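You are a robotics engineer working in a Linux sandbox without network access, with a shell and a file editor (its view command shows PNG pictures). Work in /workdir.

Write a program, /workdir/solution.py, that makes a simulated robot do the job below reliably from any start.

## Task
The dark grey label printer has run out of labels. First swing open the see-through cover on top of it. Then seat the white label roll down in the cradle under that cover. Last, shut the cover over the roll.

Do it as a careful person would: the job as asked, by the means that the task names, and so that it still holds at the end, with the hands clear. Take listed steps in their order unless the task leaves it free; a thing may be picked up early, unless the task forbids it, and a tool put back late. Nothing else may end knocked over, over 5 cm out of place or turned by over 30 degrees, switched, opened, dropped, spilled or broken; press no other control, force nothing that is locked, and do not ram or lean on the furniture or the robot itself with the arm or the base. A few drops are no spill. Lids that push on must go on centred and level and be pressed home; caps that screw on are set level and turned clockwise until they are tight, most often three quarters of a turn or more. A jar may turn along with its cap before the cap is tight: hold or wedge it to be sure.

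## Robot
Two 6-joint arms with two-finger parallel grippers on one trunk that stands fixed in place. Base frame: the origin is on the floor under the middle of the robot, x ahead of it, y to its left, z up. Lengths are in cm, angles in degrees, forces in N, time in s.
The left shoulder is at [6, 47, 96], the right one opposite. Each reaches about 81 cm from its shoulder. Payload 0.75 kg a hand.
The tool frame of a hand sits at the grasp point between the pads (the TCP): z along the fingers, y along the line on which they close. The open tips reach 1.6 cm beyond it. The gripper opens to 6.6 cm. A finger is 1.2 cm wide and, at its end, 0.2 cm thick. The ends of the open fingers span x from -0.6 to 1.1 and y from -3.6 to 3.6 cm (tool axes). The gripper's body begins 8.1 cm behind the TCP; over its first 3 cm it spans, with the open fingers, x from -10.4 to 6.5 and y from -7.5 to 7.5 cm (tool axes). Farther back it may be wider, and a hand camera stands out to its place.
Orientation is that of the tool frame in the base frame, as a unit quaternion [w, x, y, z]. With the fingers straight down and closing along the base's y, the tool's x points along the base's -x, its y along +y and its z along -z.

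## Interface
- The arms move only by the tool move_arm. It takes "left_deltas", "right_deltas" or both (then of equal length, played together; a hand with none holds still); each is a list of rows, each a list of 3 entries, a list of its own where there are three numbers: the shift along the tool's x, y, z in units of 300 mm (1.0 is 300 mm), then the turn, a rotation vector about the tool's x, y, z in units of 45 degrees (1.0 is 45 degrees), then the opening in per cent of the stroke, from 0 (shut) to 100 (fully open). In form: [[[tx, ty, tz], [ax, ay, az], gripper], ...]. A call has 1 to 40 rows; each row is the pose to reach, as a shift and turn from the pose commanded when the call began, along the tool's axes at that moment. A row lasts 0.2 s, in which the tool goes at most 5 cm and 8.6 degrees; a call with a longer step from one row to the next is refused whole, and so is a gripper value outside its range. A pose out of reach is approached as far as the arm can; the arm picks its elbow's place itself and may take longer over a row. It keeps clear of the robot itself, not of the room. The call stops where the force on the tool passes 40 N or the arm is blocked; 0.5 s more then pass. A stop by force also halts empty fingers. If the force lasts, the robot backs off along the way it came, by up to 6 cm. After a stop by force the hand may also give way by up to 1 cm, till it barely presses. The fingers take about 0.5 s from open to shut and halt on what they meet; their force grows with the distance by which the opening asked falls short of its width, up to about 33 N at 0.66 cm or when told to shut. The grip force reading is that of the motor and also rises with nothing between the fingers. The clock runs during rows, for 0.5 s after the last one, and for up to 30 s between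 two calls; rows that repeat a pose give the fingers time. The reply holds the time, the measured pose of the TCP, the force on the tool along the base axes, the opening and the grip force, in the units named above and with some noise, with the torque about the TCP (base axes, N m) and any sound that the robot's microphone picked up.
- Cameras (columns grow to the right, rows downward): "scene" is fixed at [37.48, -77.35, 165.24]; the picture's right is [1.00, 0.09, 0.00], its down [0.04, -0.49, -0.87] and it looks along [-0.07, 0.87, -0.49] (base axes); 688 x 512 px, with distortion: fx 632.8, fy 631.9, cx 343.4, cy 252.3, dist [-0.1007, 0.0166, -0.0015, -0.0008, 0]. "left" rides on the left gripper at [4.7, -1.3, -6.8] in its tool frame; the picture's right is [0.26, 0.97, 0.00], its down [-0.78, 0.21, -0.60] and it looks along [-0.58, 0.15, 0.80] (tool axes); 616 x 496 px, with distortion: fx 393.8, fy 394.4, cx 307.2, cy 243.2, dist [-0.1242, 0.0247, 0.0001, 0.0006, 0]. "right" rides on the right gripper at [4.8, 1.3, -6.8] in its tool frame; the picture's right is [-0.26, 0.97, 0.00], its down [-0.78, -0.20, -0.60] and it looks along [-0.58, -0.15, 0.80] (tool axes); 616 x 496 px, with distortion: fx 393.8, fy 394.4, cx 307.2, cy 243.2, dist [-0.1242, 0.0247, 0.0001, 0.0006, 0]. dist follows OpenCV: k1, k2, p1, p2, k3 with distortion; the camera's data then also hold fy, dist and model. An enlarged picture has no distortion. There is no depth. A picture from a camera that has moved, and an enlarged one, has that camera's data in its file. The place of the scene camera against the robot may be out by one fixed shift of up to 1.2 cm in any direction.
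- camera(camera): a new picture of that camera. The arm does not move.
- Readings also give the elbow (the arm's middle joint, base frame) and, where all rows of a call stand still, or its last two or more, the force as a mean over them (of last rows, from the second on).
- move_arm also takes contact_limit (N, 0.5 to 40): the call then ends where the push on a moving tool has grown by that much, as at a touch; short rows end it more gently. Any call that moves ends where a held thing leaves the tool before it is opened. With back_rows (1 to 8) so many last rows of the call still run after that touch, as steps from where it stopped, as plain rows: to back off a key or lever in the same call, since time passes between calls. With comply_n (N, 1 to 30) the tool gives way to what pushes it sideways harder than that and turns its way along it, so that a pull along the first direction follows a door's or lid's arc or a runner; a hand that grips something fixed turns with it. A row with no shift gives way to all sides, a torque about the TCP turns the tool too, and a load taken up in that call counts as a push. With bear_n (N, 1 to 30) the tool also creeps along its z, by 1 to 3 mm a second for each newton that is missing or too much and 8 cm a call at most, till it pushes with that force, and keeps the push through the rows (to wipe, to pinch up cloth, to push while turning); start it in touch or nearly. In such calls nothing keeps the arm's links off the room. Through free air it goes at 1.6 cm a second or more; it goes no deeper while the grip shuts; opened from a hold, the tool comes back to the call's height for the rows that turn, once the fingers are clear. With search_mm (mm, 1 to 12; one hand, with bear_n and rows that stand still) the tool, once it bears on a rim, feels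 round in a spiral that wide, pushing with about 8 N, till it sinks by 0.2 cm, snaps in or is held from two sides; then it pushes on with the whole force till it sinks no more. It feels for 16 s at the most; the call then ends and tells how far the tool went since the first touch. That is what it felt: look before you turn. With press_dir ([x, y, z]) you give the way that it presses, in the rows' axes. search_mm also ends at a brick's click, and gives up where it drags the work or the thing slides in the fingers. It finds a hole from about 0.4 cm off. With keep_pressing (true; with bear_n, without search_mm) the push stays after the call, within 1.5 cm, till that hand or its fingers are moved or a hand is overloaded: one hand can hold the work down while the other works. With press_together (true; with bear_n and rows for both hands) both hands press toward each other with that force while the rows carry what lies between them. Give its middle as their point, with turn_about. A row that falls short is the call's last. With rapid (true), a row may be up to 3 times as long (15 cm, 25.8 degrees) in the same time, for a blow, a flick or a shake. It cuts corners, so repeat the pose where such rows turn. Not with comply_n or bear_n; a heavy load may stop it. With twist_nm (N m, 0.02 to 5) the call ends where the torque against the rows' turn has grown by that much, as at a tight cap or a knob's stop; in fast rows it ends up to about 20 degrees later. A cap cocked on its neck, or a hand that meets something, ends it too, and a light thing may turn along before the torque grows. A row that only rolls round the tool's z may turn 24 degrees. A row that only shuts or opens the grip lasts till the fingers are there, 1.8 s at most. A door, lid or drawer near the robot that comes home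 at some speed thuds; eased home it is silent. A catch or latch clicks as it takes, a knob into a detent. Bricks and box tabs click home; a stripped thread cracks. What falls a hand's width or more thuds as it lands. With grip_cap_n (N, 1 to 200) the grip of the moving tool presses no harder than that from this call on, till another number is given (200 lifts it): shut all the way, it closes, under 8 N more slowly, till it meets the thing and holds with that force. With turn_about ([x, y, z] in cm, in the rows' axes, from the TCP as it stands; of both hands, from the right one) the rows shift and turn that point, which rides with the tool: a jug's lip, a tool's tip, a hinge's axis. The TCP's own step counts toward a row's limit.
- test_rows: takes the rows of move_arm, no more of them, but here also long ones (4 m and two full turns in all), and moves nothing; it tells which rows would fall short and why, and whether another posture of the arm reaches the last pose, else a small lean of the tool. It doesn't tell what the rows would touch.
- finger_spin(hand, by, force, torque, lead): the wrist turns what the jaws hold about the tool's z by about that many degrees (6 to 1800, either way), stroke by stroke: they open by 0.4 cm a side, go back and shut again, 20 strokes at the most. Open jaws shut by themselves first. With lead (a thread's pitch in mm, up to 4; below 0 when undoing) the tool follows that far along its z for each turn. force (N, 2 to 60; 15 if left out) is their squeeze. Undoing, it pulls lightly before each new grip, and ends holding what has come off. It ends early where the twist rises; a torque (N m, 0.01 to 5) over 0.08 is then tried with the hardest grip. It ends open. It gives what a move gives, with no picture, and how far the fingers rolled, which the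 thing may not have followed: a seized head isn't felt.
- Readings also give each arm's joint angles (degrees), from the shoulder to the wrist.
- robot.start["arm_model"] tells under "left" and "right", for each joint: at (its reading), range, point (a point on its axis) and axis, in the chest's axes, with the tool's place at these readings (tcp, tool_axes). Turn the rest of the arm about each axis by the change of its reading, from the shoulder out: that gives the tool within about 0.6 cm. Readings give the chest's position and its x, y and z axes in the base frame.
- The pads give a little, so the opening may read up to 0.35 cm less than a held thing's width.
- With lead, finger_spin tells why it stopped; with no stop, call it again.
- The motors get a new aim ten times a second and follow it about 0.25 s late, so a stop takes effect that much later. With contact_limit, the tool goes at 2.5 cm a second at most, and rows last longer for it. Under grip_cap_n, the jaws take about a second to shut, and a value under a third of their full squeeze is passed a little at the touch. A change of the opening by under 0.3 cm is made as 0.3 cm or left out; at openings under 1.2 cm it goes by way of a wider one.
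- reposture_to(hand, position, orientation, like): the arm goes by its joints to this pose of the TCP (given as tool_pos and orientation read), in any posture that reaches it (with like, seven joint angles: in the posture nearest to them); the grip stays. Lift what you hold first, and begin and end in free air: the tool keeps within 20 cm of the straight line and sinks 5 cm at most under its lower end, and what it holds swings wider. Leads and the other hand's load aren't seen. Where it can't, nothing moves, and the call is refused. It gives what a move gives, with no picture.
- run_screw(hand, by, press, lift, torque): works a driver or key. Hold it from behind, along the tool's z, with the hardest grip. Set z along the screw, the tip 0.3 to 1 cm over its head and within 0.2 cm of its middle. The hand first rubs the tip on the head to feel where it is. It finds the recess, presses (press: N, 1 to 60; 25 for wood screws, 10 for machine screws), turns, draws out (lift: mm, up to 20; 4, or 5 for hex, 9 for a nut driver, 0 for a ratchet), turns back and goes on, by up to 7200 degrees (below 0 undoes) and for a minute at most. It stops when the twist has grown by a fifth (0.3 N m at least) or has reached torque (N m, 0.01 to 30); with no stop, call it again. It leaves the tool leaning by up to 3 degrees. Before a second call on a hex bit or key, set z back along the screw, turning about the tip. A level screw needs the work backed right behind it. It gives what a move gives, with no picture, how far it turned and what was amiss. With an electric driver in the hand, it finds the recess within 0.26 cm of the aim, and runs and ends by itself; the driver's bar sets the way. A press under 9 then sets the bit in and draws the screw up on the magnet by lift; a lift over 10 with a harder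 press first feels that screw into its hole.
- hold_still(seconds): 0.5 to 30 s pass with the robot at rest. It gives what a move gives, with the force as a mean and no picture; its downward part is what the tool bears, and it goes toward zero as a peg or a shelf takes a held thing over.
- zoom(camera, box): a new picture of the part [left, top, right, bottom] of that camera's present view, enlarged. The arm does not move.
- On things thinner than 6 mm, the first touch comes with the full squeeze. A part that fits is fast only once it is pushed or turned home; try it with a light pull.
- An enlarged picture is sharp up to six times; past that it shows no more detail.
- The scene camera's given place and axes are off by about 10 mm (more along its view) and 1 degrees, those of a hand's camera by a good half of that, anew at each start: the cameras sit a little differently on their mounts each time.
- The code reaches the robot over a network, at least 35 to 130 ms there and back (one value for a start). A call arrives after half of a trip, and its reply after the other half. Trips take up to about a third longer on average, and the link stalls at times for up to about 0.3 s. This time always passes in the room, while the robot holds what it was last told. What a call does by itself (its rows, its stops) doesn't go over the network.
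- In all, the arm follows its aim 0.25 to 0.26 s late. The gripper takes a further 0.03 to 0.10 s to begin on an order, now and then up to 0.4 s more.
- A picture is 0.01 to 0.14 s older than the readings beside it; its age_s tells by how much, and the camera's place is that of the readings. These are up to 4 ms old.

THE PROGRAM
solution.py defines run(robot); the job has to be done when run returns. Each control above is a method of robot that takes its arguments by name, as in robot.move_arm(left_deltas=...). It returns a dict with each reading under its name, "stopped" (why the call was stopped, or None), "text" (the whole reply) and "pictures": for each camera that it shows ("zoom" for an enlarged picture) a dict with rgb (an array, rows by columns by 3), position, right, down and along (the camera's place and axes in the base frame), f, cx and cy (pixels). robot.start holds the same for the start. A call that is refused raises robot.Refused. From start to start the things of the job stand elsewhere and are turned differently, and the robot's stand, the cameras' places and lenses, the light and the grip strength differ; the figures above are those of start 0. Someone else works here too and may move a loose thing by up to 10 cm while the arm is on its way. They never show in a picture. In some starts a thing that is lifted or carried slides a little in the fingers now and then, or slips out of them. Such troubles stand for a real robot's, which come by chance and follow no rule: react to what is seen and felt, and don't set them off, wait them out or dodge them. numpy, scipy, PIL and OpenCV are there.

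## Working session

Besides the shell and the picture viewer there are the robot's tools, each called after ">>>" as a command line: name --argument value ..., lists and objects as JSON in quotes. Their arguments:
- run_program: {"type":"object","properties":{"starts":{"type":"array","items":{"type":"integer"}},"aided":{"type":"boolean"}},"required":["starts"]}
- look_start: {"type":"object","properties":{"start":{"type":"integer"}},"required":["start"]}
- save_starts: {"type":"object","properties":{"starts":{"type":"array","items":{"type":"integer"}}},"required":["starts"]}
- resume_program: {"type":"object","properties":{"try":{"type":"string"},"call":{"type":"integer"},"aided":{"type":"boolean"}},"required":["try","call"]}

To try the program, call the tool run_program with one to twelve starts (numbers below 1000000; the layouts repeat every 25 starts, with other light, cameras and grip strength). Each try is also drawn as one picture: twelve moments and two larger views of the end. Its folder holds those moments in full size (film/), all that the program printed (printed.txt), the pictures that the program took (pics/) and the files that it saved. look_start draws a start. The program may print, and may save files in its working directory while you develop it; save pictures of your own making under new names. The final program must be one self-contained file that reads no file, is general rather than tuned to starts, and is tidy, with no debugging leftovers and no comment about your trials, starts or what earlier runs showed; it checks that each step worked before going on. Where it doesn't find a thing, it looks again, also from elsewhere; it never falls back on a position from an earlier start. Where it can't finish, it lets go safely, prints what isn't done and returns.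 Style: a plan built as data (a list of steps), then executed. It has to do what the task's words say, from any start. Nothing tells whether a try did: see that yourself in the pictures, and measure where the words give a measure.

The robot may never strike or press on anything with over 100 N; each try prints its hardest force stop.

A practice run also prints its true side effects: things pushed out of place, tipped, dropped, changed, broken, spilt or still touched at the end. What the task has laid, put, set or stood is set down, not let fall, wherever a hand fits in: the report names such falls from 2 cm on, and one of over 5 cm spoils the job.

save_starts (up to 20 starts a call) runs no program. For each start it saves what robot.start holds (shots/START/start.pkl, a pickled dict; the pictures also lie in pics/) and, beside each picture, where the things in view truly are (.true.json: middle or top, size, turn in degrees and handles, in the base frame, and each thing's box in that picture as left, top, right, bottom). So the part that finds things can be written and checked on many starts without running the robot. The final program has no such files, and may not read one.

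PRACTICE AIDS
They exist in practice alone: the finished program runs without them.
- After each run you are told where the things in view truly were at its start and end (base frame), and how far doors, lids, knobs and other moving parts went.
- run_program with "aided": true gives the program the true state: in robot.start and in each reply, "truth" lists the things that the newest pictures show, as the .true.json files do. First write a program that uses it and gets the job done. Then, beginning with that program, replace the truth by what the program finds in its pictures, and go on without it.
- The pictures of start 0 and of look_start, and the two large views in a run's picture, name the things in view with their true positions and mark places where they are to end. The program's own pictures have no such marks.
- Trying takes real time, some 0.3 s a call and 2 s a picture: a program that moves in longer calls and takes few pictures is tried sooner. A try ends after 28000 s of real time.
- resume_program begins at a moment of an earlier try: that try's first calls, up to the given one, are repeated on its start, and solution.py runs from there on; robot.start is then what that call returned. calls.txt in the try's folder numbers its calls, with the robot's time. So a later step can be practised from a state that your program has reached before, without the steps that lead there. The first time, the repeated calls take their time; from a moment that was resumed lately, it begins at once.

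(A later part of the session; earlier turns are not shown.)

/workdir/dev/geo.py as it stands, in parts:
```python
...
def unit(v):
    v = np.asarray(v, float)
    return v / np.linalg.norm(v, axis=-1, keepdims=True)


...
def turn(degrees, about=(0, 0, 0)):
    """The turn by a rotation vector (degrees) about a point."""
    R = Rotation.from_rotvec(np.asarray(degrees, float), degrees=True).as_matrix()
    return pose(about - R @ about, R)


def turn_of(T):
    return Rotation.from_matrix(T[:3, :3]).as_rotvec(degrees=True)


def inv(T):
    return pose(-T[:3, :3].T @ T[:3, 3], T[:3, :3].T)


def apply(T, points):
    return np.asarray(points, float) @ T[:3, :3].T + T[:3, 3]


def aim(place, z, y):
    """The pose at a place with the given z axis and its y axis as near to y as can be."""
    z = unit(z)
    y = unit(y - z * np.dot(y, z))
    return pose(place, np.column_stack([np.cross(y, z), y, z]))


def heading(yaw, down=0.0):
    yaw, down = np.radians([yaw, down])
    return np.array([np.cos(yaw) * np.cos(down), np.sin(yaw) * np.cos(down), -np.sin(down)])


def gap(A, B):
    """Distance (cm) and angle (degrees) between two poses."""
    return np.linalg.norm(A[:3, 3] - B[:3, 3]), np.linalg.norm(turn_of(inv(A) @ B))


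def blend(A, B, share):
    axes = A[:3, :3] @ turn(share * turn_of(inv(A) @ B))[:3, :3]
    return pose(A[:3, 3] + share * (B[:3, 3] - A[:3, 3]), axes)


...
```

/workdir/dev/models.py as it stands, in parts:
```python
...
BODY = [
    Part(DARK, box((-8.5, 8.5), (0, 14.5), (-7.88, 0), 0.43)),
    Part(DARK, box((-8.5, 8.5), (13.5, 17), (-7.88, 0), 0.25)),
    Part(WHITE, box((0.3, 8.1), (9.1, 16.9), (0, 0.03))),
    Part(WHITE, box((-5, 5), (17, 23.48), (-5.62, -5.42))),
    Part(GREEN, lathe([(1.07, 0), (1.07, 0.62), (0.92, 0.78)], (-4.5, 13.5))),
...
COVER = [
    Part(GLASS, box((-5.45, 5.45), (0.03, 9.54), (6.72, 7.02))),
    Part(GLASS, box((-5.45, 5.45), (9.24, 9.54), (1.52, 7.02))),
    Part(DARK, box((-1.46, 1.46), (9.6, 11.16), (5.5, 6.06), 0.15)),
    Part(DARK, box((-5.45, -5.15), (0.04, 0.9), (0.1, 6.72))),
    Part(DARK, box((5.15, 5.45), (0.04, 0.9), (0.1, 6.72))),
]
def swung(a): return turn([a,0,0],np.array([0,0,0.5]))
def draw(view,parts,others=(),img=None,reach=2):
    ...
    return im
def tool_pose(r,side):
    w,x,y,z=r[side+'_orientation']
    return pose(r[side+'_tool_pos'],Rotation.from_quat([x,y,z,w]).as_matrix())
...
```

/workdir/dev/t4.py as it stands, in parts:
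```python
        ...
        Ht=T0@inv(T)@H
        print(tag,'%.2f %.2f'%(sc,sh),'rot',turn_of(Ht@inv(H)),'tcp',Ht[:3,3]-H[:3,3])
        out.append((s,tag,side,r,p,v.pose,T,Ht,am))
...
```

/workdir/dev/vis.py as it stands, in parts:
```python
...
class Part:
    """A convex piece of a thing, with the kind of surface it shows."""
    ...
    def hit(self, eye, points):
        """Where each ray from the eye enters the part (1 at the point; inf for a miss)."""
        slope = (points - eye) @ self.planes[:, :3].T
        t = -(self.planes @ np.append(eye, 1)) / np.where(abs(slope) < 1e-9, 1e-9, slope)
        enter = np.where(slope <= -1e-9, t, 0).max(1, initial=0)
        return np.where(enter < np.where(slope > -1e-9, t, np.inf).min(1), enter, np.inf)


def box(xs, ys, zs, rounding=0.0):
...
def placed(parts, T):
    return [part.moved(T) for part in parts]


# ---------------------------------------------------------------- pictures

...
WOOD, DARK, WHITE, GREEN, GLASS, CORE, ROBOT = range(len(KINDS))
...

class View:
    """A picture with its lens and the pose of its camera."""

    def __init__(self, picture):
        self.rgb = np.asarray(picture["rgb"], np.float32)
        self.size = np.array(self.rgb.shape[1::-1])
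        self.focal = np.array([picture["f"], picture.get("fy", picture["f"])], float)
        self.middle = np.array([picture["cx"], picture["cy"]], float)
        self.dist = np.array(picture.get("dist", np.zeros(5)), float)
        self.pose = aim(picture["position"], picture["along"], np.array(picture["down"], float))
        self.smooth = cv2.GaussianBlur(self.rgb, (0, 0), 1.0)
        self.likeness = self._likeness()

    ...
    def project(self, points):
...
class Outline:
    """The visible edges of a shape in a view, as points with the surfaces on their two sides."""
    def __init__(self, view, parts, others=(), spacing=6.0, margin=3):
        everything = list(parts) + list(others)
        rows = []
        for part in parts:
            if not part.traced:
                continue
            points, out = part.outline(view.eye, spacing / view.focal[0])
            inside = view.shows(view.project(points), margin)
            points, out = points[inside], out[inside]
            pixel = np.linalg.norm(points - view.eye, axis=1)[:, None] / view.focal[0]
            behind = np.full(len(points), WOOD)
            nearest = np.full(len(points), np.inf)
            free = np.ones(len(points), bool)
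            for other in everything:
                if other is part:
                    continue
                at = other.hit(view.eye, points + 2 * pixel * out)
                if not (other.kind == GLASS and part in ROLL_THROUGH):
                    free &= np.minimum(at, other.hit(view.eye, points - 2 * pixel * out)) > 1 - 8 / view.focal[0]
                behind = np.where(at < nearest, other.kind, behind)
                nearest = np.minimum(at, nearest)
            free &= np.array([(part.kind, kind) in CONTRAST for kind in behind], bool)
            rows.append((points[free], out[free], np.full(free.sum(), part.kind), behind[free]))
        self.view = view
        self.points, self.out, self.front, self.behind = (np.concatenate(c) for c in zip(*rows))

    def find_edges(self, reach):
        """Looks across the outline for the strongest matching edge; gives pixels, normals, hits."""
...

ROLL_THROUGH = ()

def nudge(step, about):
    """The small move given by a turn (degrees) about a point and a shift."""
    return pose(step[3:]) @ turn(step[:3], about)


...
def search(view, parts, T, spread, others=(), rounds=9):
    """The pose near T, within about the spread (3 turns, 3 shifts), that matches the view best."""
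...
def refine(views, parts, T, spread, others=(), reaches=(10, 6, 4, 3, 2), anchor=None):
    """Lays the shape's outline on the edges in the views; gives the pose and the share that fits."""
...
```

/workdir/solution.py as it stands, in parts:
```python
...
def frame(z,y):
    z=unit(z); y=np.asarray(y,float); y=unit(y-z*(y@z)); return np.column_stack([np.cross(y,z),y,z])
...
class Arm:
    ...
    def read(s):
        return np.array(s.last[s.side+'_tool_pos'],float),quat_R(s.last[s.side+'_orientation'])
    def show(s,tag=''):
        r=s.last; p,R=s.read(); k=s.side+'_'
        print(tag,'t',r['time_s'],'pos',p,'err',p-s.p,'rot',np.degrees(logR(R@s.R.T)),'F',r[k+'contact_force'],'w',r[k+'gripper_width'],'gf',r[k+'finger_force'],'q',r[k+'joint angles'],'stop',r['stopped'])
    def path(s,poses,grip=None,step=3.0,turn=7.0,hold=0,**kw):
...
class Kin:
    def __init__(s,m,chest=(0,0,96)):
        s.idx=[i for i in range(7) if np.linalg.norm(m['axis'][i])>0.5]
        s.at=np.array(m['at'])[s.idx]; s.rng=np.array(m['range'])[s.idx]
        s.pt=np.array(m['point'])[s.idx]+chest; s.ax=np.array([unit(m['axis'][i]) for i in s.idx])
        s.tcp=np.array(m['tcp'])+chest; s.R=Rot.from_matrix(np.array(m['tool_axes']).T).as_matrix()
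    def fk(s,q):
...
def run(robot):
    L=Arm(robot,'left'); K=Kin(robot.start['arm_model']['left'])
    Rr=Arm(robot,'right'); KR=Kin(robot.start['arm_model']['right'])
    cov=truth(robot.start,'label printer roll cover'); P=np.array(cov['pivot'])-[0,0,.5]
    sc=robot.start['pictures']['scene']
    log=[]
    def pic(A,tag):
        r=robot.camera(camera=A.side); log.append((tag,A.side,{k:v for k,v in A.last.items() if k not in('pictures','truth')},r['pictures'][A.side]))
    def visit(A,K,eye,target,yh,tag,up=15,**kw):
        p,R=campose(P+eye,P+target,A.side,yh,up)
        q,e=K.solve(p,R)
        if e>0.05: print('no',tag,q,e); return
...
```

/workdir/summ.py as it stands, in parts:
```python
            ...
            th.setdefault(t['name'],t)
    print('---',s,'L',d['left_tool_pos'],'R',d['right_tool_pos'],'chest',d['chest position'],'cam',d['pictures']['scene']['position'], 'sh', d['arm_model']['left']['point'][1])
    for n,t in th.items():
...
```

View /workdir/v/a.png

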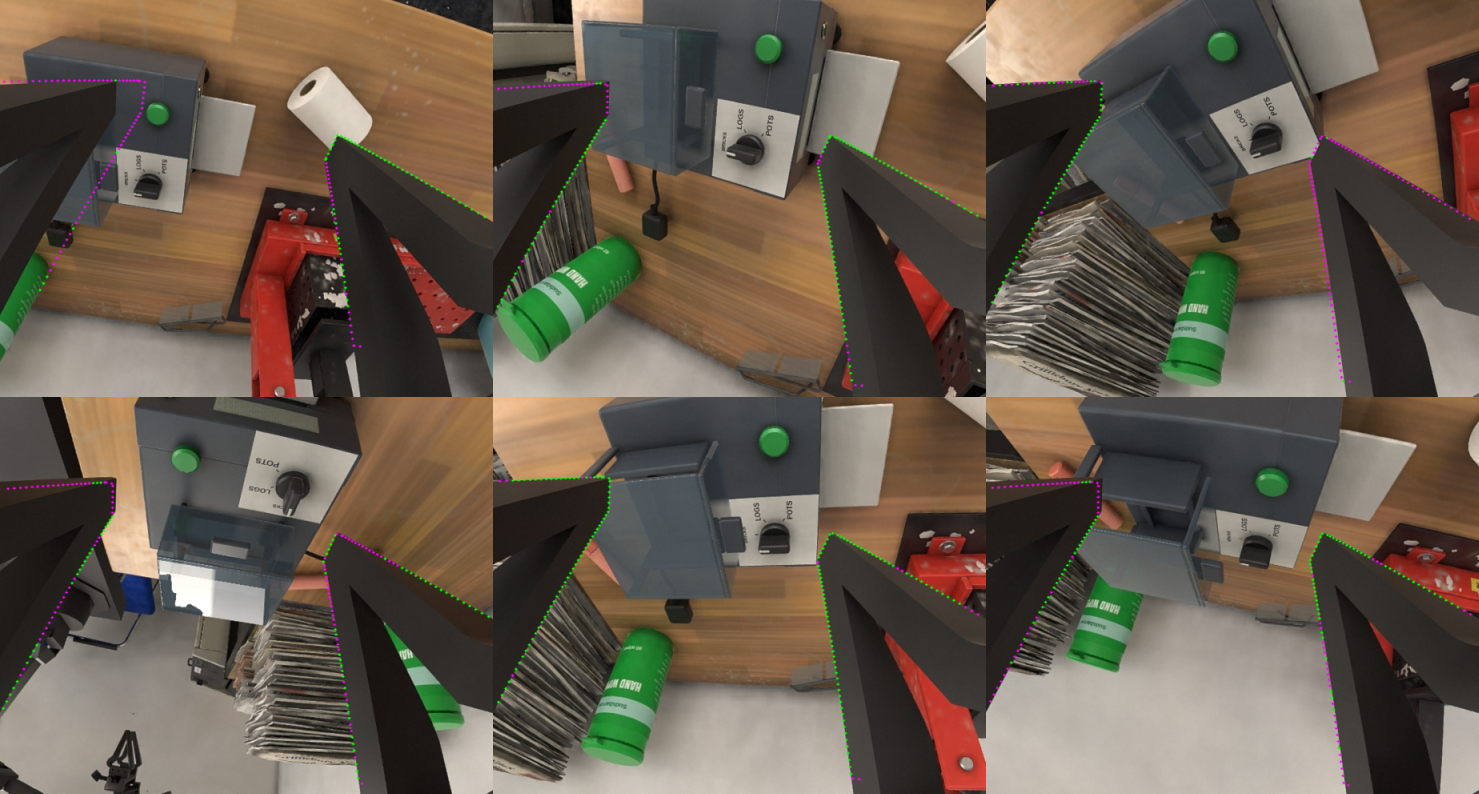

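```bash
cd /workdir/dev; python3 - <<'E'
s=open('models.py').read()
i=s.index('def swung')
s=s[:i]+'''HINGE = np.array([0, 0, 0.5])


def swing(angle):
    """The cover's move from shut to this angle, in the printer's frame."""
    return turn(angle * X, HINGE)


def printer_parts(angle):
    return BODY + placed(COVER, swing(angle))


def finger_parts(width):
    """The two fingers and their roots in the tool's frame."""
    half = width / 2
    blade = np.vstack([box((-0.15, 0.85), (half, half + 0.19), (1.6,)),
                       box((-2.25, 2.0), (half + 0.58, half + 2.75), (-4.2,))])
    root = box((-3.2, 3.0), (half + 0.3, half + 2.8), (-8, -4.2), 0.8)
    return [Part(ROBOT, shape * [1, side, 1], traced=shape is blade)
            for shape in (blade, root) for side in (1, -1)]
'''
open('models.py','w').write(s)
s=open('vis.py').read()
s=s.replace("""                if not (other.kind == GLASS and part in ROLL_THROUGH):
                    free &= np.minimum(at, other.hit(view.eye, points - 2 * pixel * out)) > 1 - 8 / view.focal[0]
""","""                free &= np.minimum(at, other.hit(view.eye, points - 2 * pixel * out)) > 1 - 8 / view.focal[0]
""").replace("ROLL_THROUGH = ()\n","")
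open('vis.py','w').write(s)
E
cat > dbg.py <<'E'
from models import *
import pickle
np.set_printoptions(precision=2, suppress=True, linewidth=200)
def draw(view,parts,others=(),img=None,reach=2):
    im=view.rgb.astype(np.uint8).copy() if img is None else img
    o=Outline(view,parts,others)
    if not len(o.points): return im
    px,n,f=o.find_edges(reach); p0=view.project(o.points)
    for a,b,k in zip(p0,px,f):
        ok=k and np.linalg.norm(a-b)<1.2
        cv2.circle(im,tuple(int(round(v*8)) for v in a),8,(0,255,0) if ok else (255,0,255),-1,cv2.LINE_AA,3)
    return im
def truth(r,name):
    for t in r.get('truth',[]):
        if t['name']==name: return t
def tool_pose(r,side):
    w,x,y,z=r[side+'_orientation']
    return pose(r[side+'_tool_pos'],Rotation.from_quat([x,y,z,w]).as_matrix())
def show(h,tag=''):
    r=h.reply;k=h.side+'_'; H=h.read_pose
    q=h.chain.solve(h.command,h.joints)[0]
    print(tag,'t',r['time_s'],'pos',h.pose[:3,3],'lag',h.command[:3,3]-H[:3,3],'dq',q-h.joints,'F',r[k+'contact_force'],'w',r[k+'gripper_width'],r[k+'finger_force'],'stop',r['stopped'])
E
cat > arm.py <<'E'
from models import *

# ---------------------------------------------------------------- the arm

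class Trouble(Exception):
    """A step could not be done as planned."""


class Chain:
    """The joints of one arm."""

    def __init__(self, start, side):
        model = start["arm_model"][side]
        chest = aim(start["chest position"], start["chest axes"][2], np.array(start["chest axes"][1], float))
        self.used = [i for i, axis in enumerate(model["axis"]) if np.any(axis)]
        self.rest, self.limits, points, axes = (np.array(model[key], float)[self.used]
                                                for key in ("at", "range", "point", "axis"))
        self.points, self.axes = apply(chest, points), unit(axes) @ chest[:3, :3].T
        self.tool = chest @ aim(model["tcp"], model["tool_axes"][2], np.array(model["tool_axes"][1], float))

    def forward(self, joints):
        """The tool's pose, and its shift and turn per radian of each joint."""
        T, points, axes = np.eye(4), [], []
        for point, axis, angle in zip(self.points, self.axes, joints - self.rest):
            points.append(apply(T, point))
            axes.append(T[:3, :3] @ axis)
            T = T @ turn(angle * axis, point)
        T = T @ self.tool
        return T, np.vstack([np.cross(axes, T[:3, 3] - points).T, 20 * np.transpose(axes)])

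    def pose(self, joints):
        return self.forward(joints)[0]

    def solve(self, goal, joints):
        """The joint angles for a pose, reached from the given ones, and how far they miss it."""
        for _ in range(40):
            T, slopes = self.forward(joints)
            miss = np.r_[goal[:3, 3] - T[:3, 3], 20 * np.radians(turn_of(goal @ inv(T)))]
            if np.linalg.norm(miss) < 0.002:
                break
            step = np.degrees(np.linalg.solve(slopes.T @ slopes + 0.3 * np.eye(6), slopes.T @ miss))
            joints = np.clip(joints + step * min(1, 20 / abs(step).max()), *(self.limits + [3, -3]).T)
        return joints, np.linalg.norm(miss)

    def posture(self, goal):
        """The joint angles for a pose with the wrist bent forward, or None if it is out of reach."""
        wrist = apply(goal, [0, 0, -20]) - self.points[1]
        swivel = np.degrees(np.arctan2(wrist[1], wrist[0])) * self.axes[0][2]
        for forearm in (0, -80, 80):
            for roll in (0, -110, 110):
                joints, miss = self.solve(goal, np.array([swivel, 15, 70, forearm, 60, roll]))
                if miss < 0.05 and joints[4] > 8:
                    return joints
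        return None


class Hand:
    """One arm with its gripper and camera. Poses are true ones: the readings, calibrated."""

    ERROR_SIZES = np.repeat([3.0, 3.0, 0.5, 0.15, 0.7, 1.5], 3)  # joints, tool, foot

    def __init__(self, robot, side):
        self.robot, self.side, self.reply = robot, side, robot.start
        self.chain = Chain(robot.start, side)
        self.command = self.read_pose
        self.opening = 100
        self.errors = np.zeros(18)
        self.drawn_mount = inv(self.read_pose) @ camera_pose(robot.start["pictures"][side])
        self.mount = self.drawn_mount

    def reading(self, name):
        return np.array(self.reply[f"{self.side}_{name}"], float)

    @property
    def joints(self):
        return self.reading("joint angles")[self.chain.used]

    @property
    def width(self):
        return float(self.reading("gripper_width"))

    @property
    def read_pose(self):
        axes = Rotation.from_quat(np.roll(self.reading("orientation"), -1)).as_matrix()
        return pose(self.reading("tool_pos"), axes)

    @property
    def pose(self):
        return self.calibrated(self.read_pose, self.joints, self.errors)

    def calibrated(self, read_pose, joints, errors):
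        bent = self.chain.pose(joints + errors[:6]) @ inv(self.chain.pose(joints))
        return nudge(errors[12:], self.chain.points[1]) @ bent @ read_pose @ nudge(errors[6:12], np.zeros(3))

    def calibrate(self, sightings):
        """Fits the arm's errors to (read pose, joints, true pose) triples; gives each one's miss."""
        def misses(errors):
            rows = []
            for read_pose, joints, seen in sightings:
                T = self.calibrated(read_pose, joints, errors)
                rows.append(np.r_[0.5 * turn_of(seen @ inv(T)), seen[:3, 3] - T[:3, 3]])
            return np.array(rows)

        self.errors = least_squares(lambda e: np.r_[misses(e).ravel() / 0.1, e / self.ERROR_SIZES],
                                    np.zeros(18), loss="soft_l1", x_scale=self.ERROR_SIZES).x
        return np.linalg.norm(misses(self.errors), axis=1)

    def joints_for(self, goal, near=None):
        """The joint readings at which the tool truly has this pose, or None if it is out of reach."""
        bare = inv(nudge(self.errors[12:], self.chain.points[1])) @ goal @ inv(nudge(self.errors[6:12], np.zeros(3)))
        if near is None:
            joints = self.chain.posture(bare)
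        else:
            joints, miss = self.chain.solve(bare, near + self.errors[:6])
            joints = joints if miss < 0.05 else None
        return None if joints is None else joints - self.errors[:6]

    def send(self, commands, step=3.0, bend=7.0, rest=2, **options):
        """Leads the commanded pose through the given ones, in rows of at most this step and bend."""
        rows, last = [], self.command
        for T in commands:
            distance, angle = gap(last, T)
            count = max(1, int(np.ceil(max(distance / step, angle / bend))))
            rows += [blend(last, T, (i + 1) / count) for i in range(count)]
            last = T
        rows += [last] * rest
        while rows:
            count = next((i for i, T in enumerate(rows[:40]) if gap(self.command, T)[1] > 160), 40)
            batch, rows = rows[:count], rows[count:]
            deltas = [[(D[:3, 3] / 30).tolist(), (turn_of(D) / 45).tolist(), self.opening]
                      for D in inv(self.command) @ np.array(batch)]
            self.reply = self.robot.move_arm(**{f"{self.side}_deltas": deltas}, **options)
            if self.reply["stopped"]:
                self.command = self.read_pose
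                return False
            self.command = batch[-1]
        return True

    def travel(self, goal):
        """Goes to a pose by turning all joints evenly."""
        end = self.joints_for(goal)
        if end is None:
            raise Trouble("a pose is out of the arm's reach")
        begin = self.chain.solve(self.command, self.joints)[0]
        shares = np.linspace(0, 1, int(abs(end - begin).max() / 4) + 2)[1:]
        return self.send([self.chain.pose(begin + share * (end - begin)) for share in shares])

    def picture(self):
        return self.robot.camera(camera=self.side)["pictures"][self.side]
E
python3 - <<'E'
s=open('/workdir/dev/vis.py').read()
s=s.replace('''class View:''','''def camera_pose(picture):
    return aim(picture["position"], picture["along"], np.array(picture["down"], float))


class View:''').replace('''self.pose = aim(picture["position"], picture["along"], np.array(picture["down"], float))''','self.pose = camera_pose(picture)')
open('/workdir/dev/vis.py','w').write(s)
s=open('/workdir/dev/geo.py').read()
s=s.replace('''    R = Rotation.from_rotvec(np.asarray(degrees, float), degrees=True).as_matrix()
''','''    R = cv2.Rodrigues(np.radians(np.asarray(degrees, float)))[0]
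''')
open('/workdir/dev/geo.py','w').write(s)
E
cat > mk.sh <<'E'
#!/bin/bash
cd /workdir/dev; cat "$@" | grep -v '^from \(geo\|vis\|models\|arm\|dbg\|job\|see\) import' > ../solution.py
E
cat > ex6.py <<'E'
from arm import *
from dbg import *
def looking(hand,eye,target,side,up=15):
    lens=hand.mount@turn(up*X)
    d=lens[:3,2]
    R=(aim(eye,np.array(target,float)-eye,np.array(side,float))@inv(aim(np.zeros(3),d,Y)))[:3,:3]
    return pose(np.array(eye)-R@hand.mount[:3,3],R)
def fit_mount(hand,pics):
    v=View(dict(pics[0],rgb=np.mean([p['rgb'] for p in pics],axis=0))); v.pose=hand.drawn_mount
    F=finger_parts(6.6); SP=np.array([.6,.6,.6,.55,.55,.55])
    M,sc=search(v,F[:2],np.eye(4),SP); M,sh=refine([v],F,M,SP,anchor=np.eye(4))
    hand.mount=inv(M)@hand.drawn_mount
    print('mount',sc,sh,turn_of(M),hand.mount[:3,3])
def side_pose(p,yaw,down): 
    z=heading(yaw,down); return aim(p,z,-np.cross(Z,z))
def run(robot):
    L=Hand(robot,'left')
    P=pose(np.array(truth(robot.start,'label printer roll cover')['pivot'])-HINGE)
    shots=[(L.joints,robot.start['pictures']['left'])]
    for eye,t,s in [([-4,28,22],[0,11,0],[1,0.3,0]),([-14,16,24],[0,10,0],[0.4,1,0]),([-22,14,16],[0,10,0],[0,1,0]),([-22,12,22],[0,10,0],[0,-1,0]),([-22,3,17],[0,10,2],[0,-1,0]),([-21,14,13],[0,10,2],[0,-1,0])]:
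        L.travel(P@looking(L,eye,t,s)); show(L); shots.append((L.joints,L.picture()))
    fit_mount(L,[p for q,p in shots])
    S=np.array([4,4,4,2,2,2.]); sight=[]
    for q,p in shots:
        v=View(p); H=v.pose@inv(L.drawn_mount); v.pose=H@L.mount; oth=placed(finger_parts(6.6),H)
        T,sc=search(v,printer_parts(0),P,S,oth); T,sh=refine([v],printer_parts(0),T,S,oth,anchor=P)
        print('%.2f %.2f'%(sc,sh)); sight.append((H,q,P@inv(T)@H))
    print(L.calibrate(sight),L.errors)
    pickle.dump((L.errors,L.mount,L.command,P),open('cal.pkl','wb'))
    print('CAL',repr(np.r_[L.errors].round(3).tolist()))
    def line(goals,**kw):
        q=L.joints; cs=[]
        for g in goals:
            q=L.joints_for(P@g,q); cs.append(L.chain.pose(q))
        L.send(cs,**kw)
    def settle(g,n=4):
        for i in range(n):
            e=L.joints_for(P@g,L.joints)-L.chain.solve(L.read_pose,L.joints)[0]
            qc=L.chain.solve(L.command,L.joints)[0]
            L.send([L.chain.pose(qc+e)]); show(L,'  settle %s'%(np.round((inv(P)@L.pose)[:3,3]-g[:3,3],2)))
    L.opening=0
    def crank(a,out=0):
        tip=apply(swing(a),[-4.2,8.0,5.5]); T=side_pose(tip,-5-20*a/90,12)
        return T@pose([-0.35,0,-1.6-out])
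    line([crank(0,5)]); settle(crank(0,5)); 
    line([crank(0,0)],step=1); settle(crank(0,0),2)
    L.picture(); robot.camera(camera='scene')
    for a in (4,8,12,20,30,45,60,75,85,90,94):
        line([crank(a)],step=0.7); show(L,'a%d %s'%(a,np.round((inv(P)@L.pose)[:3,3]-crank(a)[:3,3],2)))
        r=robot.camera(camera='scene'); print('   ',truth(r,'label printer roll cover')['now'],truth(r,'label printer')['centre'],truth(r,'label printer')['yaw'],L.reply['text'][-100:].replace('\n',' ') if 'ound' in L.reply['text'] else '')
    line([crank(90,6)],step=1); L.picture()
    r=robot.camera(camera='scene'); print('   ',truth(r,'label printer roll cover')['now'])
E
./mk.sh geo.py vis.py models.py arm.py dbg.py ex6.py; python3 -c "import sys; sys.path.insert(0,'..'); import solution"
```

```text
(no output)
```

>>> run_program --starts '[8]' --aided true

```text
start 8: the program crashed; ended at 0 s after 0 calls; force stops 0; side effects: none; picture: runs/007_start8/film.png
truly, at the start (base frame, cm): label printer roll cover middle [48.0, 1.1, 104.2], turned to -0.0 degrees (shut 0.0, open 90.0); label roll middle [46.5, 32.6, 93.1], turned -159.0 degrees; label printer roll cradle top [48.0, -0.2, 98.5], turned -180.0 degrees; label printer print button middle [43.5, 8.5, 98.8], slid to -0.0 (shut 0.0, open 0.4); label printer product dial middle [52.2, 8.0, 99.6], turned to 0.0 degrees (shut 0.0, open 120.0); label printer middle [48.0, 6.7, 96.2], turned -180.0 degrees; label printer cord middle [53.3, -7.1, 92.0]
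truly, at the end (base frame, cm): label printer roll cover middle [48.0, 1.1, 104.2], turned to -0.0 degrees (shut 0.0, open 90.0); label roll middle [46.5, 32.6, 93.1], turned -159.0 degrees; label printer roll cradle top [48.0, -0.2, 98.5], turned -180.0 degrees; label printer print button middle [43.5, 8.5, 98.8], slid to -0.0 (shut 0.0, open 0.4); label printer product dial middle [52.2, 8.0, 99.6], turned to 0.0 degrees (shut 0.0, open 120.0); label printer middle [48.0, 6.7, 96.2], turned -180.0 degrees; label printer cord middle [53.3, -7.1, 92.0]
truly, parts that move: label printer roll cover turns from 0 (shut) to 90 (open) degrees: -0 at the start, -0 to -0 on the way, -0 at the end; label printer print button slides from 0 (shut) to 4 (open) mm: -0 at the start, -0 to -0 on the way, -0 at the end; label printer product dial turns from 0 (shut) to 120 (open) degrees: 0 at the start, 0 to 0 on the way, 0 at the end
Traceback (most recent call last):
  File "solution.py", line 552, in run
    L.travel(P@looking(L,eye,t,s)); show(L); shots.append((L.joints,L.picture()))
    ~~~~~~~~^^^^^^^^^^^^^^^^^^^^^^
  File "solution.py", line 506, in travel
    raise Trouble("a pose is out of the arm's reach")
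<run_path>.Trouble: a pose is out of the arm's reach
```

```bash
cd /workdir/dev; cat > r2.py <<'E'
from ex6 import *
class R: pass
r=R(); r.start=pickle.load(open('../shots/8/start.pkl','rb')); L=Hand(r,'left')
for eye,t,s in [([-2,30,20],[0,11,0],[1,0,0]),([-4,28,22],[0,11,0],[1,0.3,0]),([-7,28,20],[0,11,0],[1,0.3,0]),([-14,16,24],[0,10,0],[0.4,1,0]),([-14,16,22],[0,10,0],[0.4,1,0]),([-22,14,16],[0,10,0],[0,1,0]),([-22,12,22],[0,10,0],[0,-1,0]),([-22,3,17],[0,10,2],[0,-1,0]),([-21,14,13],[0,10,2],[0,-1,0])]:
    T=looking(L,eye,t,s)
    print(eye,T[:3,3],T[:3,2],[L.joints_for(pose([x,y,98.5])@T) for x,y in((48,-5),(43,5))])
E
python3 r2.py
```

```text
[-2, 30, 20] [-0.93 23.03 15.58] [-0.02 -0.38 -0.92] [array([ 27.18,  28.8 ,  35.31,  21.29, 105.22, -55.97]), array([ 17.22,   6.14,  69.72,  22.06,  97.76, -69.27])]
[-4, 28, 22] [-1.93 21.74 16.92] [-0.03 -0.32 -0.95] [None, array([ 21.27,   7.63,  64.11,  18.36, 102.57, -50.94])]
[-7, 28, 20] [-4.03 21.7  15.45] [ 0.08 -0.36 -0.93] [array([ 32.48,  17.59,  53.49,  15.01,  93.22, -38.79]), array([ 22.75,  -2.4 ,  80.28,  17.38,  89.31, -49.69])]
[-14, 16, 24] [-8.27 14.12 18.27] [ 0.14 -0.17 -0.98] [None, array([43.52,  3.21, 66.03,  1.23, 98.16, 19.19])]
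[-14, 16, 22] [-8.06 14.03 16.51] [ 0.18 -0.18 -0.97] [array([ 48.53,  29.5 ,  30.18,  -0.87, 105.6 ,  23.41]), array([43.84,  0.79, 72.94,  0.36, 91.54, 19.12])]
[-22, 14, 16] [-14.31  13.31  12.9 ] [ 0.52 -0.22 -0.82] [array([ 63.25,   4.8 ,  80.56, -23.18,  68.55,  57.96]), array([ 63.18, -16.49, 103.87, -23.48,  66.66,  58.76])]
[-22, 12, 22] [-17.76  10.99  14.91] [ 0.91  0.03 -0.41] [array([ 81.77,  12.13,  82.74, -66.41,  82.15, -89.54]), array([ 88.16,  -7.45, 107.01, -66.31,  86.08, -82.66])]
[-22, 3, 17] [-16.59   4.57  10.88] [ 0.93  0.32 -0.2 ] [array([ 82.67,  41.46,  50.86, -77.9 , 101.12, -96.78]), array([ 87.48,  18.84,  88.9 , -73.74, 101.96, -80.34])]
[-21, 14, 13] [-14.97  12.18   7.57] [ 0.99 -0.07 -0.12] [array([ 79.33,  14.52, 105.9 , -91.64,  74.13, -58.3 ]), array([ 85.49,  -2.79, 129.41, -89.68,  79.34, -52.  ])]
```

```bash
cd /workdir/dev; sed -i 's/(\[-4,28,22\]/([-7,28,20]/; s/(\[-14,16,24\]/([-15,17,21]/' ex6.py; ./mk.sh geo.py vis.py models.py arm.py dbg.py ex6.py
```

```text
(no output)
```

>>> run_program --starts '[8]' --aided true

```text
start 8: the program ran to its end; ended at 63 s after 48 calls; force stops 0; side effects: printer was pushed out of place; picture: runs/008_start8/film.png
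truly, at the start (base frame, cm): label printer roll cover middle [48.0, 1.1, 104.2], turned to -0.0 degrees (shut 0.0, open 90.0); label roll middle [46.5, 32.6, 93.1], turned -159.0 degrees; label printer roll cradle top [48.0, -0.2, 98.5], turned -180.0 degrees; label printer print button middle [43.5, 8.5, 98.8], slid to -0.0 (shut 0.0, open 0.4); label printer product dial middle [52.2, 8.0, 99.6], turned to 0.0 degrees (shut 0.0, open 120.0); label printer middle [48.0, 6.7, 96.2], turned -180.0 degrees; label printer cord middle [53.3, -7.1, 92.0]
truly, at the end (base frame, cm): label printer roll cover middle [48.3, -3.2, 104.2], turned to -0.0 degrees (shut 0.0, open 90.0); label roll middle [46.5, 32.6, 93.1], turned -159.0 degrees; label printer roll cradle top [49.0, -4.3, 98.5], turned -151.0 degrees; label printer print button middle [40.8, 1.0, 98.9], slid to -0.0 (shut 0.0, open 0.4); label printer middle [45.6, 1.7, 96.2], turned -151.0 degrees; label printer cord middle [57.6, -9.7, 92.0]; wax marker middle [61.2, -17.3, 91.3], turned -158.0 degrees; label printer plug middle [74.0, -7.5, 92.1], turned -83.0 degrees
truly, parts that move: label printer roll cover turns from 0 (shut) to 90 (open) degrees: -0 at the start, -0 to 0.1 on the way, -0 at the end; label printer print button slides from 0 (shut) to 4 (open) mm: -0 at the start, -0 to -0 on the way, -0 at the end; label printer product dial turns from 0 (shut) to 120 (open) degrees: 0 at the start, 0 to 0 on the way, 0 at the end; briquette press ram slides from -2 (shut) to 50 (open) mm: 0 at the start, 0 to 0 on the way, 0 at the end; wipes tub lid turns from 0 (shut) to 120 (open) degrees: -0 at the start, -0 to -0 on the way, -0 at the end
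42.16   3.11 103.91] lag [ 0.27 -0.27  0.01] dq [-0.14  0.68 -0.89 -0.17 -0.2  -0.19] F [-7.7, 15.4, 0.4] w 0.0 25.1 stop None
  settle [ 0.09 -0.02 -0.07] t 43.1 pos [ 42.26   3.12 103.92] lag [ 0.18 -0.25  0.08] dq [-0.04  0.52 -0.97 -0.04  0.04 -0.36] F [-7.0, 13.3, 0.2] w 0.0 25.0 stop None
a4 [ 0.07  0.28 -0.65] t 44.5 pos [ 42.24   3.08 103.88] lag [-0.06 -0.29  0.63] dq [ 0.13 -0.41 -0.59  0.18 -0.43 -0.32] F [-3.2, 5.1, -2.1] w 0.0 25.6 stop None
    -0.0 [48.0, 6.7, 96.2] -180.0 
a8 [ 0.03  0.26 -1.02] t 45.8 pos [ 42.21   2.68 104.04] lag [-0.02 -0.28  1.  ] dq [ 0.03 -0.65 -0.68 -0.21 -0.35 -0.3 ] F [-3.1, 4.8, -3.5] w 0.0 24.5 stop None
    0.0 [48.0, 6.7, 96.2] -180.0 
a12 [-0.02  0.31 -1.5 ] t 47.1 pos [ 42.15   2.31 104.04] lag [ 0.04 -0.33  1.47] dq [ 0.04 -0.78 -1.06 -0.36 -0.25 -0.5 ] F [-7.9, 14.7, -7.3] w 0.0 24.3 stop None
    0.0 [48.0, 6.7, 96.2] -180.0 
a20 [-0.1   0.39 -2.16] t 48.6 pos [ 42.09   1.46 104.27] lag [ 0.12 -0.41  2.12] dq [ 0.09 -0.87 -1.49 -1.27 -0.05 -0.79] F [-8.5, 15.0, -9.6] w 0.0 24.6 stop None
    0.1 [47.6, 6.2, 96.4] -176.0 
a30 [ 0.04  0.51 -2.58] t 50.3 pos [ 42.24   0.27 104.74] lag [-0.   -0.54  2.55] dq [ 0.19 -1.04 -1.75 -1.12 -0.1  -0.97] F [-7.8, 20.7, -12.0] w 0.0 24.4 stop None
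    0.1 [47.1, 5.4, 96.6] -171.0 
a45 [ 0.24  0.51 -2.62] t 52.2 pos [ 42.46  -1.95 105.56] lag [-0.2  -0.54  2.59] dq [ 0.38 -1.15 -1.55 -1.35 -0.18 -0.67] F [-10.1, 25.2, -13.5] w 0.0 25.0 stop None
    0.1 [46.3, 3.8, 97.0] -161.0 
a60 [ 0.12  0.32 -2.66] t 54.1 pos [ 42.37  -4.49 105.76] lag [-0.09 -0.35  2.63] dq [ 0.16 -1.22 -1.41 -1.21 -0.39 -0.56] F [-10.7, 25.6, -13.6] w 0.0 24.8 stop None
    0.1 [45.7, 2.0, 96.9] -152.0 
a75 [-0.1   0.21  0.14] t 56.0 pos [ 42.18  -6.94 108.16] lag [ 0.12 -0.21 -0.13] dq [-0.14  0.39 -0.23 -0.4  -0.53  0.37] F [-8.8, 18.1, -2.2] w 0.0 25.6 stop None
    -0.0 [45.6, 1.7, 96.2] -151.0 
a85 [-0.15  0.17  0.05] t 57.8 pos [ 42.15  -8.45 107.44] lag [ 0.15 -0.17 -0.04] dq [-0.15  0.38 -0.55  0.12 -0.28 -0.11] F [-9.1, 16.5, -0.8] w 0.0 25.6 stop None
    -0.0 [45.6, 1.7, 96.2] -151.0 
a90 [-0.12  0.13  0.07] t 59.3 pos [ 42.2   -9.18 107.06] lag [ 0.13 -0.13 -0.07] dq [-0.09  0.32 -0.27 -0.48 -0.3   0.54] F [-9.4, 19.0, -1.4] w 0.0 24.4 stop None
    -0.0 [45.6, 1.7, 96.2] -151.0 
a94 [-0.12  0.22  0.02] t 60.6 pos [ 42.21  -9.61 106.64] lag [ 0.13 -0.22 -0.02] dq [-0.13  0.42 -0.57  0.01 -0.41 -0.13] F [-9.0, 20.0, -0.9] w 0.0 24.9 stop None
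    -0.0 [45.6, 1.7, 96.2] -151.0 
    -0.0
```

```bash
cd /workdir; head -c 3800 runs/008_start8/printed.txt; cat runs/008_start8/calls.txt | tail -30 | cut -c1-200
```

```text
 t 5.6 pos [ 43.85  16.86 114.44] lag [ 0.11 -0.16 -0.49] dq [ 0.08  0.59 -0.11 -0.09  0.02  0.11] F [0.9, -1.2, 5.5] w 6.6 0.0 stop None
 t 9.9 pos [ 39.1    9.91 114.57] lag [ 0.08 -0.16 -0.17] dq [ 0.17  0.48 -0.46 -0.24  0.19  0.1 ] F [3.8, -2.8, 6.7] w 6.6 0.1 stop None
 t 12.8 pos [ 33.9    7.97 110.44] lag [-0.21  0.34  0.96] dq [ 0.15 -1.6   0.76 -0.38 -0.55  0.66] F [10.5, -17.4, 7.6] w 6.6 0.1 stop None
 t 21.9 pos [ 30.13   6.09 113.88] lag [ 0.11 -0.1  -0.47] dq [-0.13  0.43  0.24 -0.01 -0.15 -0.04] F [1.2, 1.3, 3.9] w 6.6 0.0 stop None
 t 24.6 pos [ 31.48  -0.33 109.4 ] lag [-0.07 -0.09 -0.02] dq [ 0.07  0.25 -0.44  0.1   0.11 -0.08] F [-2.1, 26.9, -4.5] w 6.6 0.0 stop None
 t 28.5 pos [ 33.07   6.85 105.07] lag [-0.04  0.33  1.  ] dq [-0.07 -1.58  0.3  -0.04 -0.27 -0.  ] F [0.1, -16.9, -3.3] w 6.6 0.0 stop None
mount 0.5341890136203721 0.9868421052631579 [ 0.11 -0.29  0.55] [ 4.91 -1.16 -6.65]
0.66 0.93
0.48 0.90
0.59 0.89
0.57 0.90
0.81 0.98
0.70 0.96
0.57 0.90
[0.07 0.03 0.07 0.06 0.05 0.1  0.06] [ 0.79  0.05 -0.4  -2.39 -2.11 -5.28  0.   -0.03  0.07 -0.02  0.01  0.03 -0.05  0.21 -0.04 -0.86 -0.16 -0.11]
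CAL [0.79, 0.054, -0.397, -2.394, -2.107, -5.278, 0.003, -0.029, 0.074, -0.021, 0.009, 0.032, -0.048, 0.213, -0.042, -0.863, -0.161, -0.108]
  settle [ 0.04 -0.07  0.02] t 35.1 pos [ 37.34   3.5  105.05] lag [ 0.19 -0.21 -0.27] dq [-0.22  0.72 -0.66  0.2  -0.22 -0.07] F [-6.2, 15.0, -1.5] w 0.0 24.8 stop None
  settle [ 0.05 -0.09  0.03] t 36.3 pos [ 37.35   3.48 105.06] lag [ 0.13 -0.12 -0.29] dq [-0.2   0.47 -0.34  0.03 -0.14  0.16] F [-2.1, 4.8, 1.7] w 0.0 25.1 stop None
  settle [ 0.05 -0.1   0.01] t 37.5 pos [ 37.35   3.47 105.04] lag [ 0.08 -0.03 -0.3 ] dq [-0.07  0.3   0.03 -0.14 -0.16  0.43] F [-1.5, 5.6, 2.2] w 0.0 25.3 stop None
  settle [ 0.06 -0.09  0.  ] t 38.7 pos [ 37.36   3.48 105.03] lag [ 0.02  0.07 -0.3 ] dq [-0.03  0.16  0.33 -0.16 -0.08  0.17] F [0.6, -2.8, 3.5] w 0.0 24.7 stop None
  settle [-0.01 -0.04 -0.08] t 41.9 pos [ 42.16   3.11 103.91] lag [ 0.27 -0.27  0.01] dq [-0.14  0.68 -0.89 -0.17 -0.2  -0.19] F [-7.7, 15.4, 0.4] w 0.0 25.1 stop None
  settle [ 0.09 -0.02 -0.07] t 43.1 pos [ 42.26   3.12 103.92] lag [ 0.18 -0.25  0.08] dq [-0.04  0.52 -0.97 -0.04  0.04 -0.36] F [-7.0, 13.3, 0.2] w 0.0 25.0 stop None
a4 [ 0.07  0.28 -0.65] t 44.5 pos [ 42.24   3.08 103.88] lag [-0.06 -0.29  0.63] dq [ 0.13 -0.41 -0.59  0.18 -0.43 -0.32] F [-3.2, 5.1, -2.1] w 0.0 25.6 stop None
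    -0.0 [48.0, 6.7, 96.2] -180.0 
a8 [ 0.03  0.26 -1.02] t 45.8 pos [ 42.21   2.68 104.04] lag [-0.02 -0.28  1.  ] dq [ 0.03 -0.65 -0.68 -0.21 -0.35 -0.3 ] F [-3.1, 4.8, -3.5] w 0.0 24.5 stop None
    0.0 [48.0, 6.7, 96.2] -180.0 
a12 [-0.02  0.31 -1.5 ] t 47.1 pos [ 42.15   2.31 104.04] lag [ 0.04 -0.33  1.47] dq [ 0.04 -0.78 -1.06 -0.36 -0.25 -0.5 ] F [-7.9, 14.7, -7.3] w 0.0 24.3 stop None
    0.0 [48.0, 6.7, 96.2] -180.0 
a20 [-0.1   0.39 -2.16] t 48.6 pos [ 42.09   1.46 104.27] lag [ 0.12 -0.41  2.12] dq [ 0.09 -0.87 -1.49 -1.27 -0.05 -0.79] F [-8.5, 15.0, -9.6] w 0.0 24.6 stop None
    0.1 [47.6, 6.2, 96.4] -176.0 
a30 [ 0.04  0.51 -2.58] t 50.3 pos [ 42.24   0.27 104.74] lag [-0.   -0.54  2.55] dq [ 0.19 -1.04 -1.75 -1.12 -0.1  -0.97] F [-7.8, 20.7, -12.0] w 0.0 24.4 stop None
    0.1 [47.1, 5.4, 96.6] -171.0 
a45 [ 0.24  0.51 -2.62] t 52.2 pos [ 42.46  -1.95 105.56] lag [-0.2  -0.54  2.59] dq [ 0.38 -1.15 -1.55 -1.35 -0.18 -0.67] F [-10.1, 25.2, -13.5] w 0.0 25.0 stop None
    0.1 [46.3, 3.8, 97.0] -161.0 
a60 [ 0.12  0.32 -2.66] t 54.1 pos [ 42.37  -4.49 105.76] lag [-0.09 -0.35  2.63] dq [ 0.16 -1.22 -1.41 -1.21 -0.39 -0.56] F [-10.7, 25.6, -13.6] w 0.0 24.8 stop None
    0.1 [45.7, 2.0, 96.9] -152.0 
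a75 [-0.1   0.21  0.14] t 56.0 pos [ 42.18  -6.94 108.16] lag [ 0.12 -0.21 -0.13] dq [-0.14  0.39 -0.23 -0.4  -0.519 40.7 s move_arm
20 41.9 s move_arm
21 43.1 s move_arm
22 43.2 s camera
23 43.3 s camera
24 44.5 s move_arm
25 44.6 s camera
26 45.8 s move_arm
27 45.9 s camera
28 47.1 s move_arm
29 47.2 s camera
30 48.6 s move_arm
31 48.7 s camera
32 50.3 s move_arm
33 50.4 s camera
34 52.2 s move_arm
35 52.3 s camera
36 54.1 s move_arm
37 54.2 s camera
38 56.0 s move_arm
39 56.1 s camera
40 57.8 s move_arm
41 57.9 s camera
42 59.3 s move_arm
43 59.4 s camera
44 60.6 s move_arm
45 60.7 s camera
46 63.1 s move_arm
47 63.2 s camera
48 63.3 s camera
```

View /workdir/runs/008_start8/film.png

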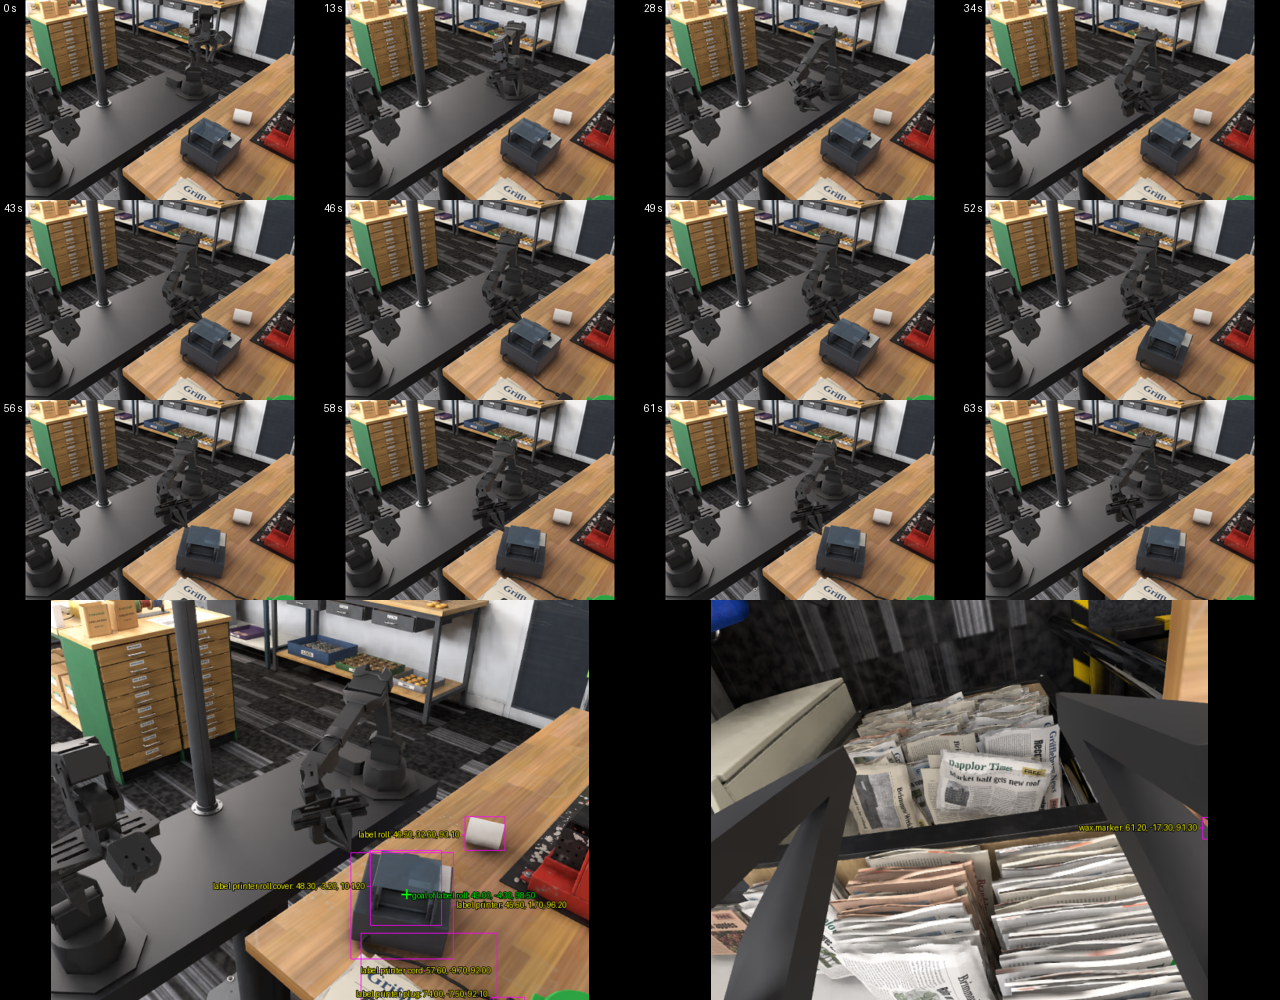

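```bash
cd /workdir/dev; python3 - <<'E'
s=open('ex6.py').read()
i=s.index("    L.opening=0")
s=s[:i].replace("show(L); shots","shots").replace("print('%.2f %.2f'%(sc,sh)); ","").replace("    print('CAL',repr(np.r_[L.errors].round(3).tolist()))\n","").replace("; show(L,'  settle %s'%(np.round((inv(P)@L.pose)[:3,3]-g[:3,3],2)))","")
s+='''    def state(tag):
        r=robot.camera(camera='scene'); t=L.reply['text']; k=t.find('ound')
        print(tag,'tcp',(inv(P)@L.pose)[:3,3],'lag',L.command[:3,3]-L.read_pose[:3,3],'w',L.width,L.reading('finger_force'),'F',L.reading('contact_force'),'cover',truth(r,'label printer roll cover')['now'],truth(r,'label printer')['centre'],truth(r,'label printer')['yaw'],t[k-3:k+60] if k>0 else '',L.reply['stopped'] or '')
    L.opening=0
    def pry(out=0):
        T=aim([-3.9,7.65,5.3],heading(-3,0),Z)
        if T[1,0]<0: T=T@turn(180*Z)
        T=turn(10*X,T[:3,3])@T
        return T@pose([0,0,-1.6-out])
    L.travel(P@pry(8)); print(L.joints)
    line([pry(3)]); settle(pry(3),2); 
    line([pry(0)],step=1); settle(pry(0),2); state('in')
    L.picture()
    for w in (1.0,1.3,1.6,1.9,2.2,2.5,3.0,4.0,5.0):
        L.opening=w/6.6*100; L.send([L.command],rest=3); state('w%.1f'%w)
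    L.picture()
    L.opening=0; L.send([L.command],rest=4); state('shut')
'''
open('ex7.py','w').write(s)
E
./mk.sh geo.py vis.py models.py arm.py dbg.py ex7.py; cat > r2.py <<'E'
from ex7 import *
class R: pass
r=R(); r.start=pickle.load(open('../shots/8/start.pkl','rb')); L=Hand(r,'left')
for sg in (1,-1):
  T=aim([-5.5,7.65,5.3],heading(-3,0),sg*Z); print(T[:3,0],[L.joints_for(pose([x,y,98.5])@T) for x,y in((48,-5),(43,5))])
E
python3 r2.py
```

```text
[ 0.05  1.   -0.  ] [array([  69.07,   30.59,   89.41, -102.47,   69.48,   32.22]), array([  70.86,   13.64,  118.05, -105.1 ,   73.69,   43.82])]
[-0.05 -1.    0.  ] [array([  69.06,   30.57,   89.45, -102.54,   69.4 , -147.73]), array([  70.85,   13.63,  118.09, -105.18,   73.63, -136.13])]
```

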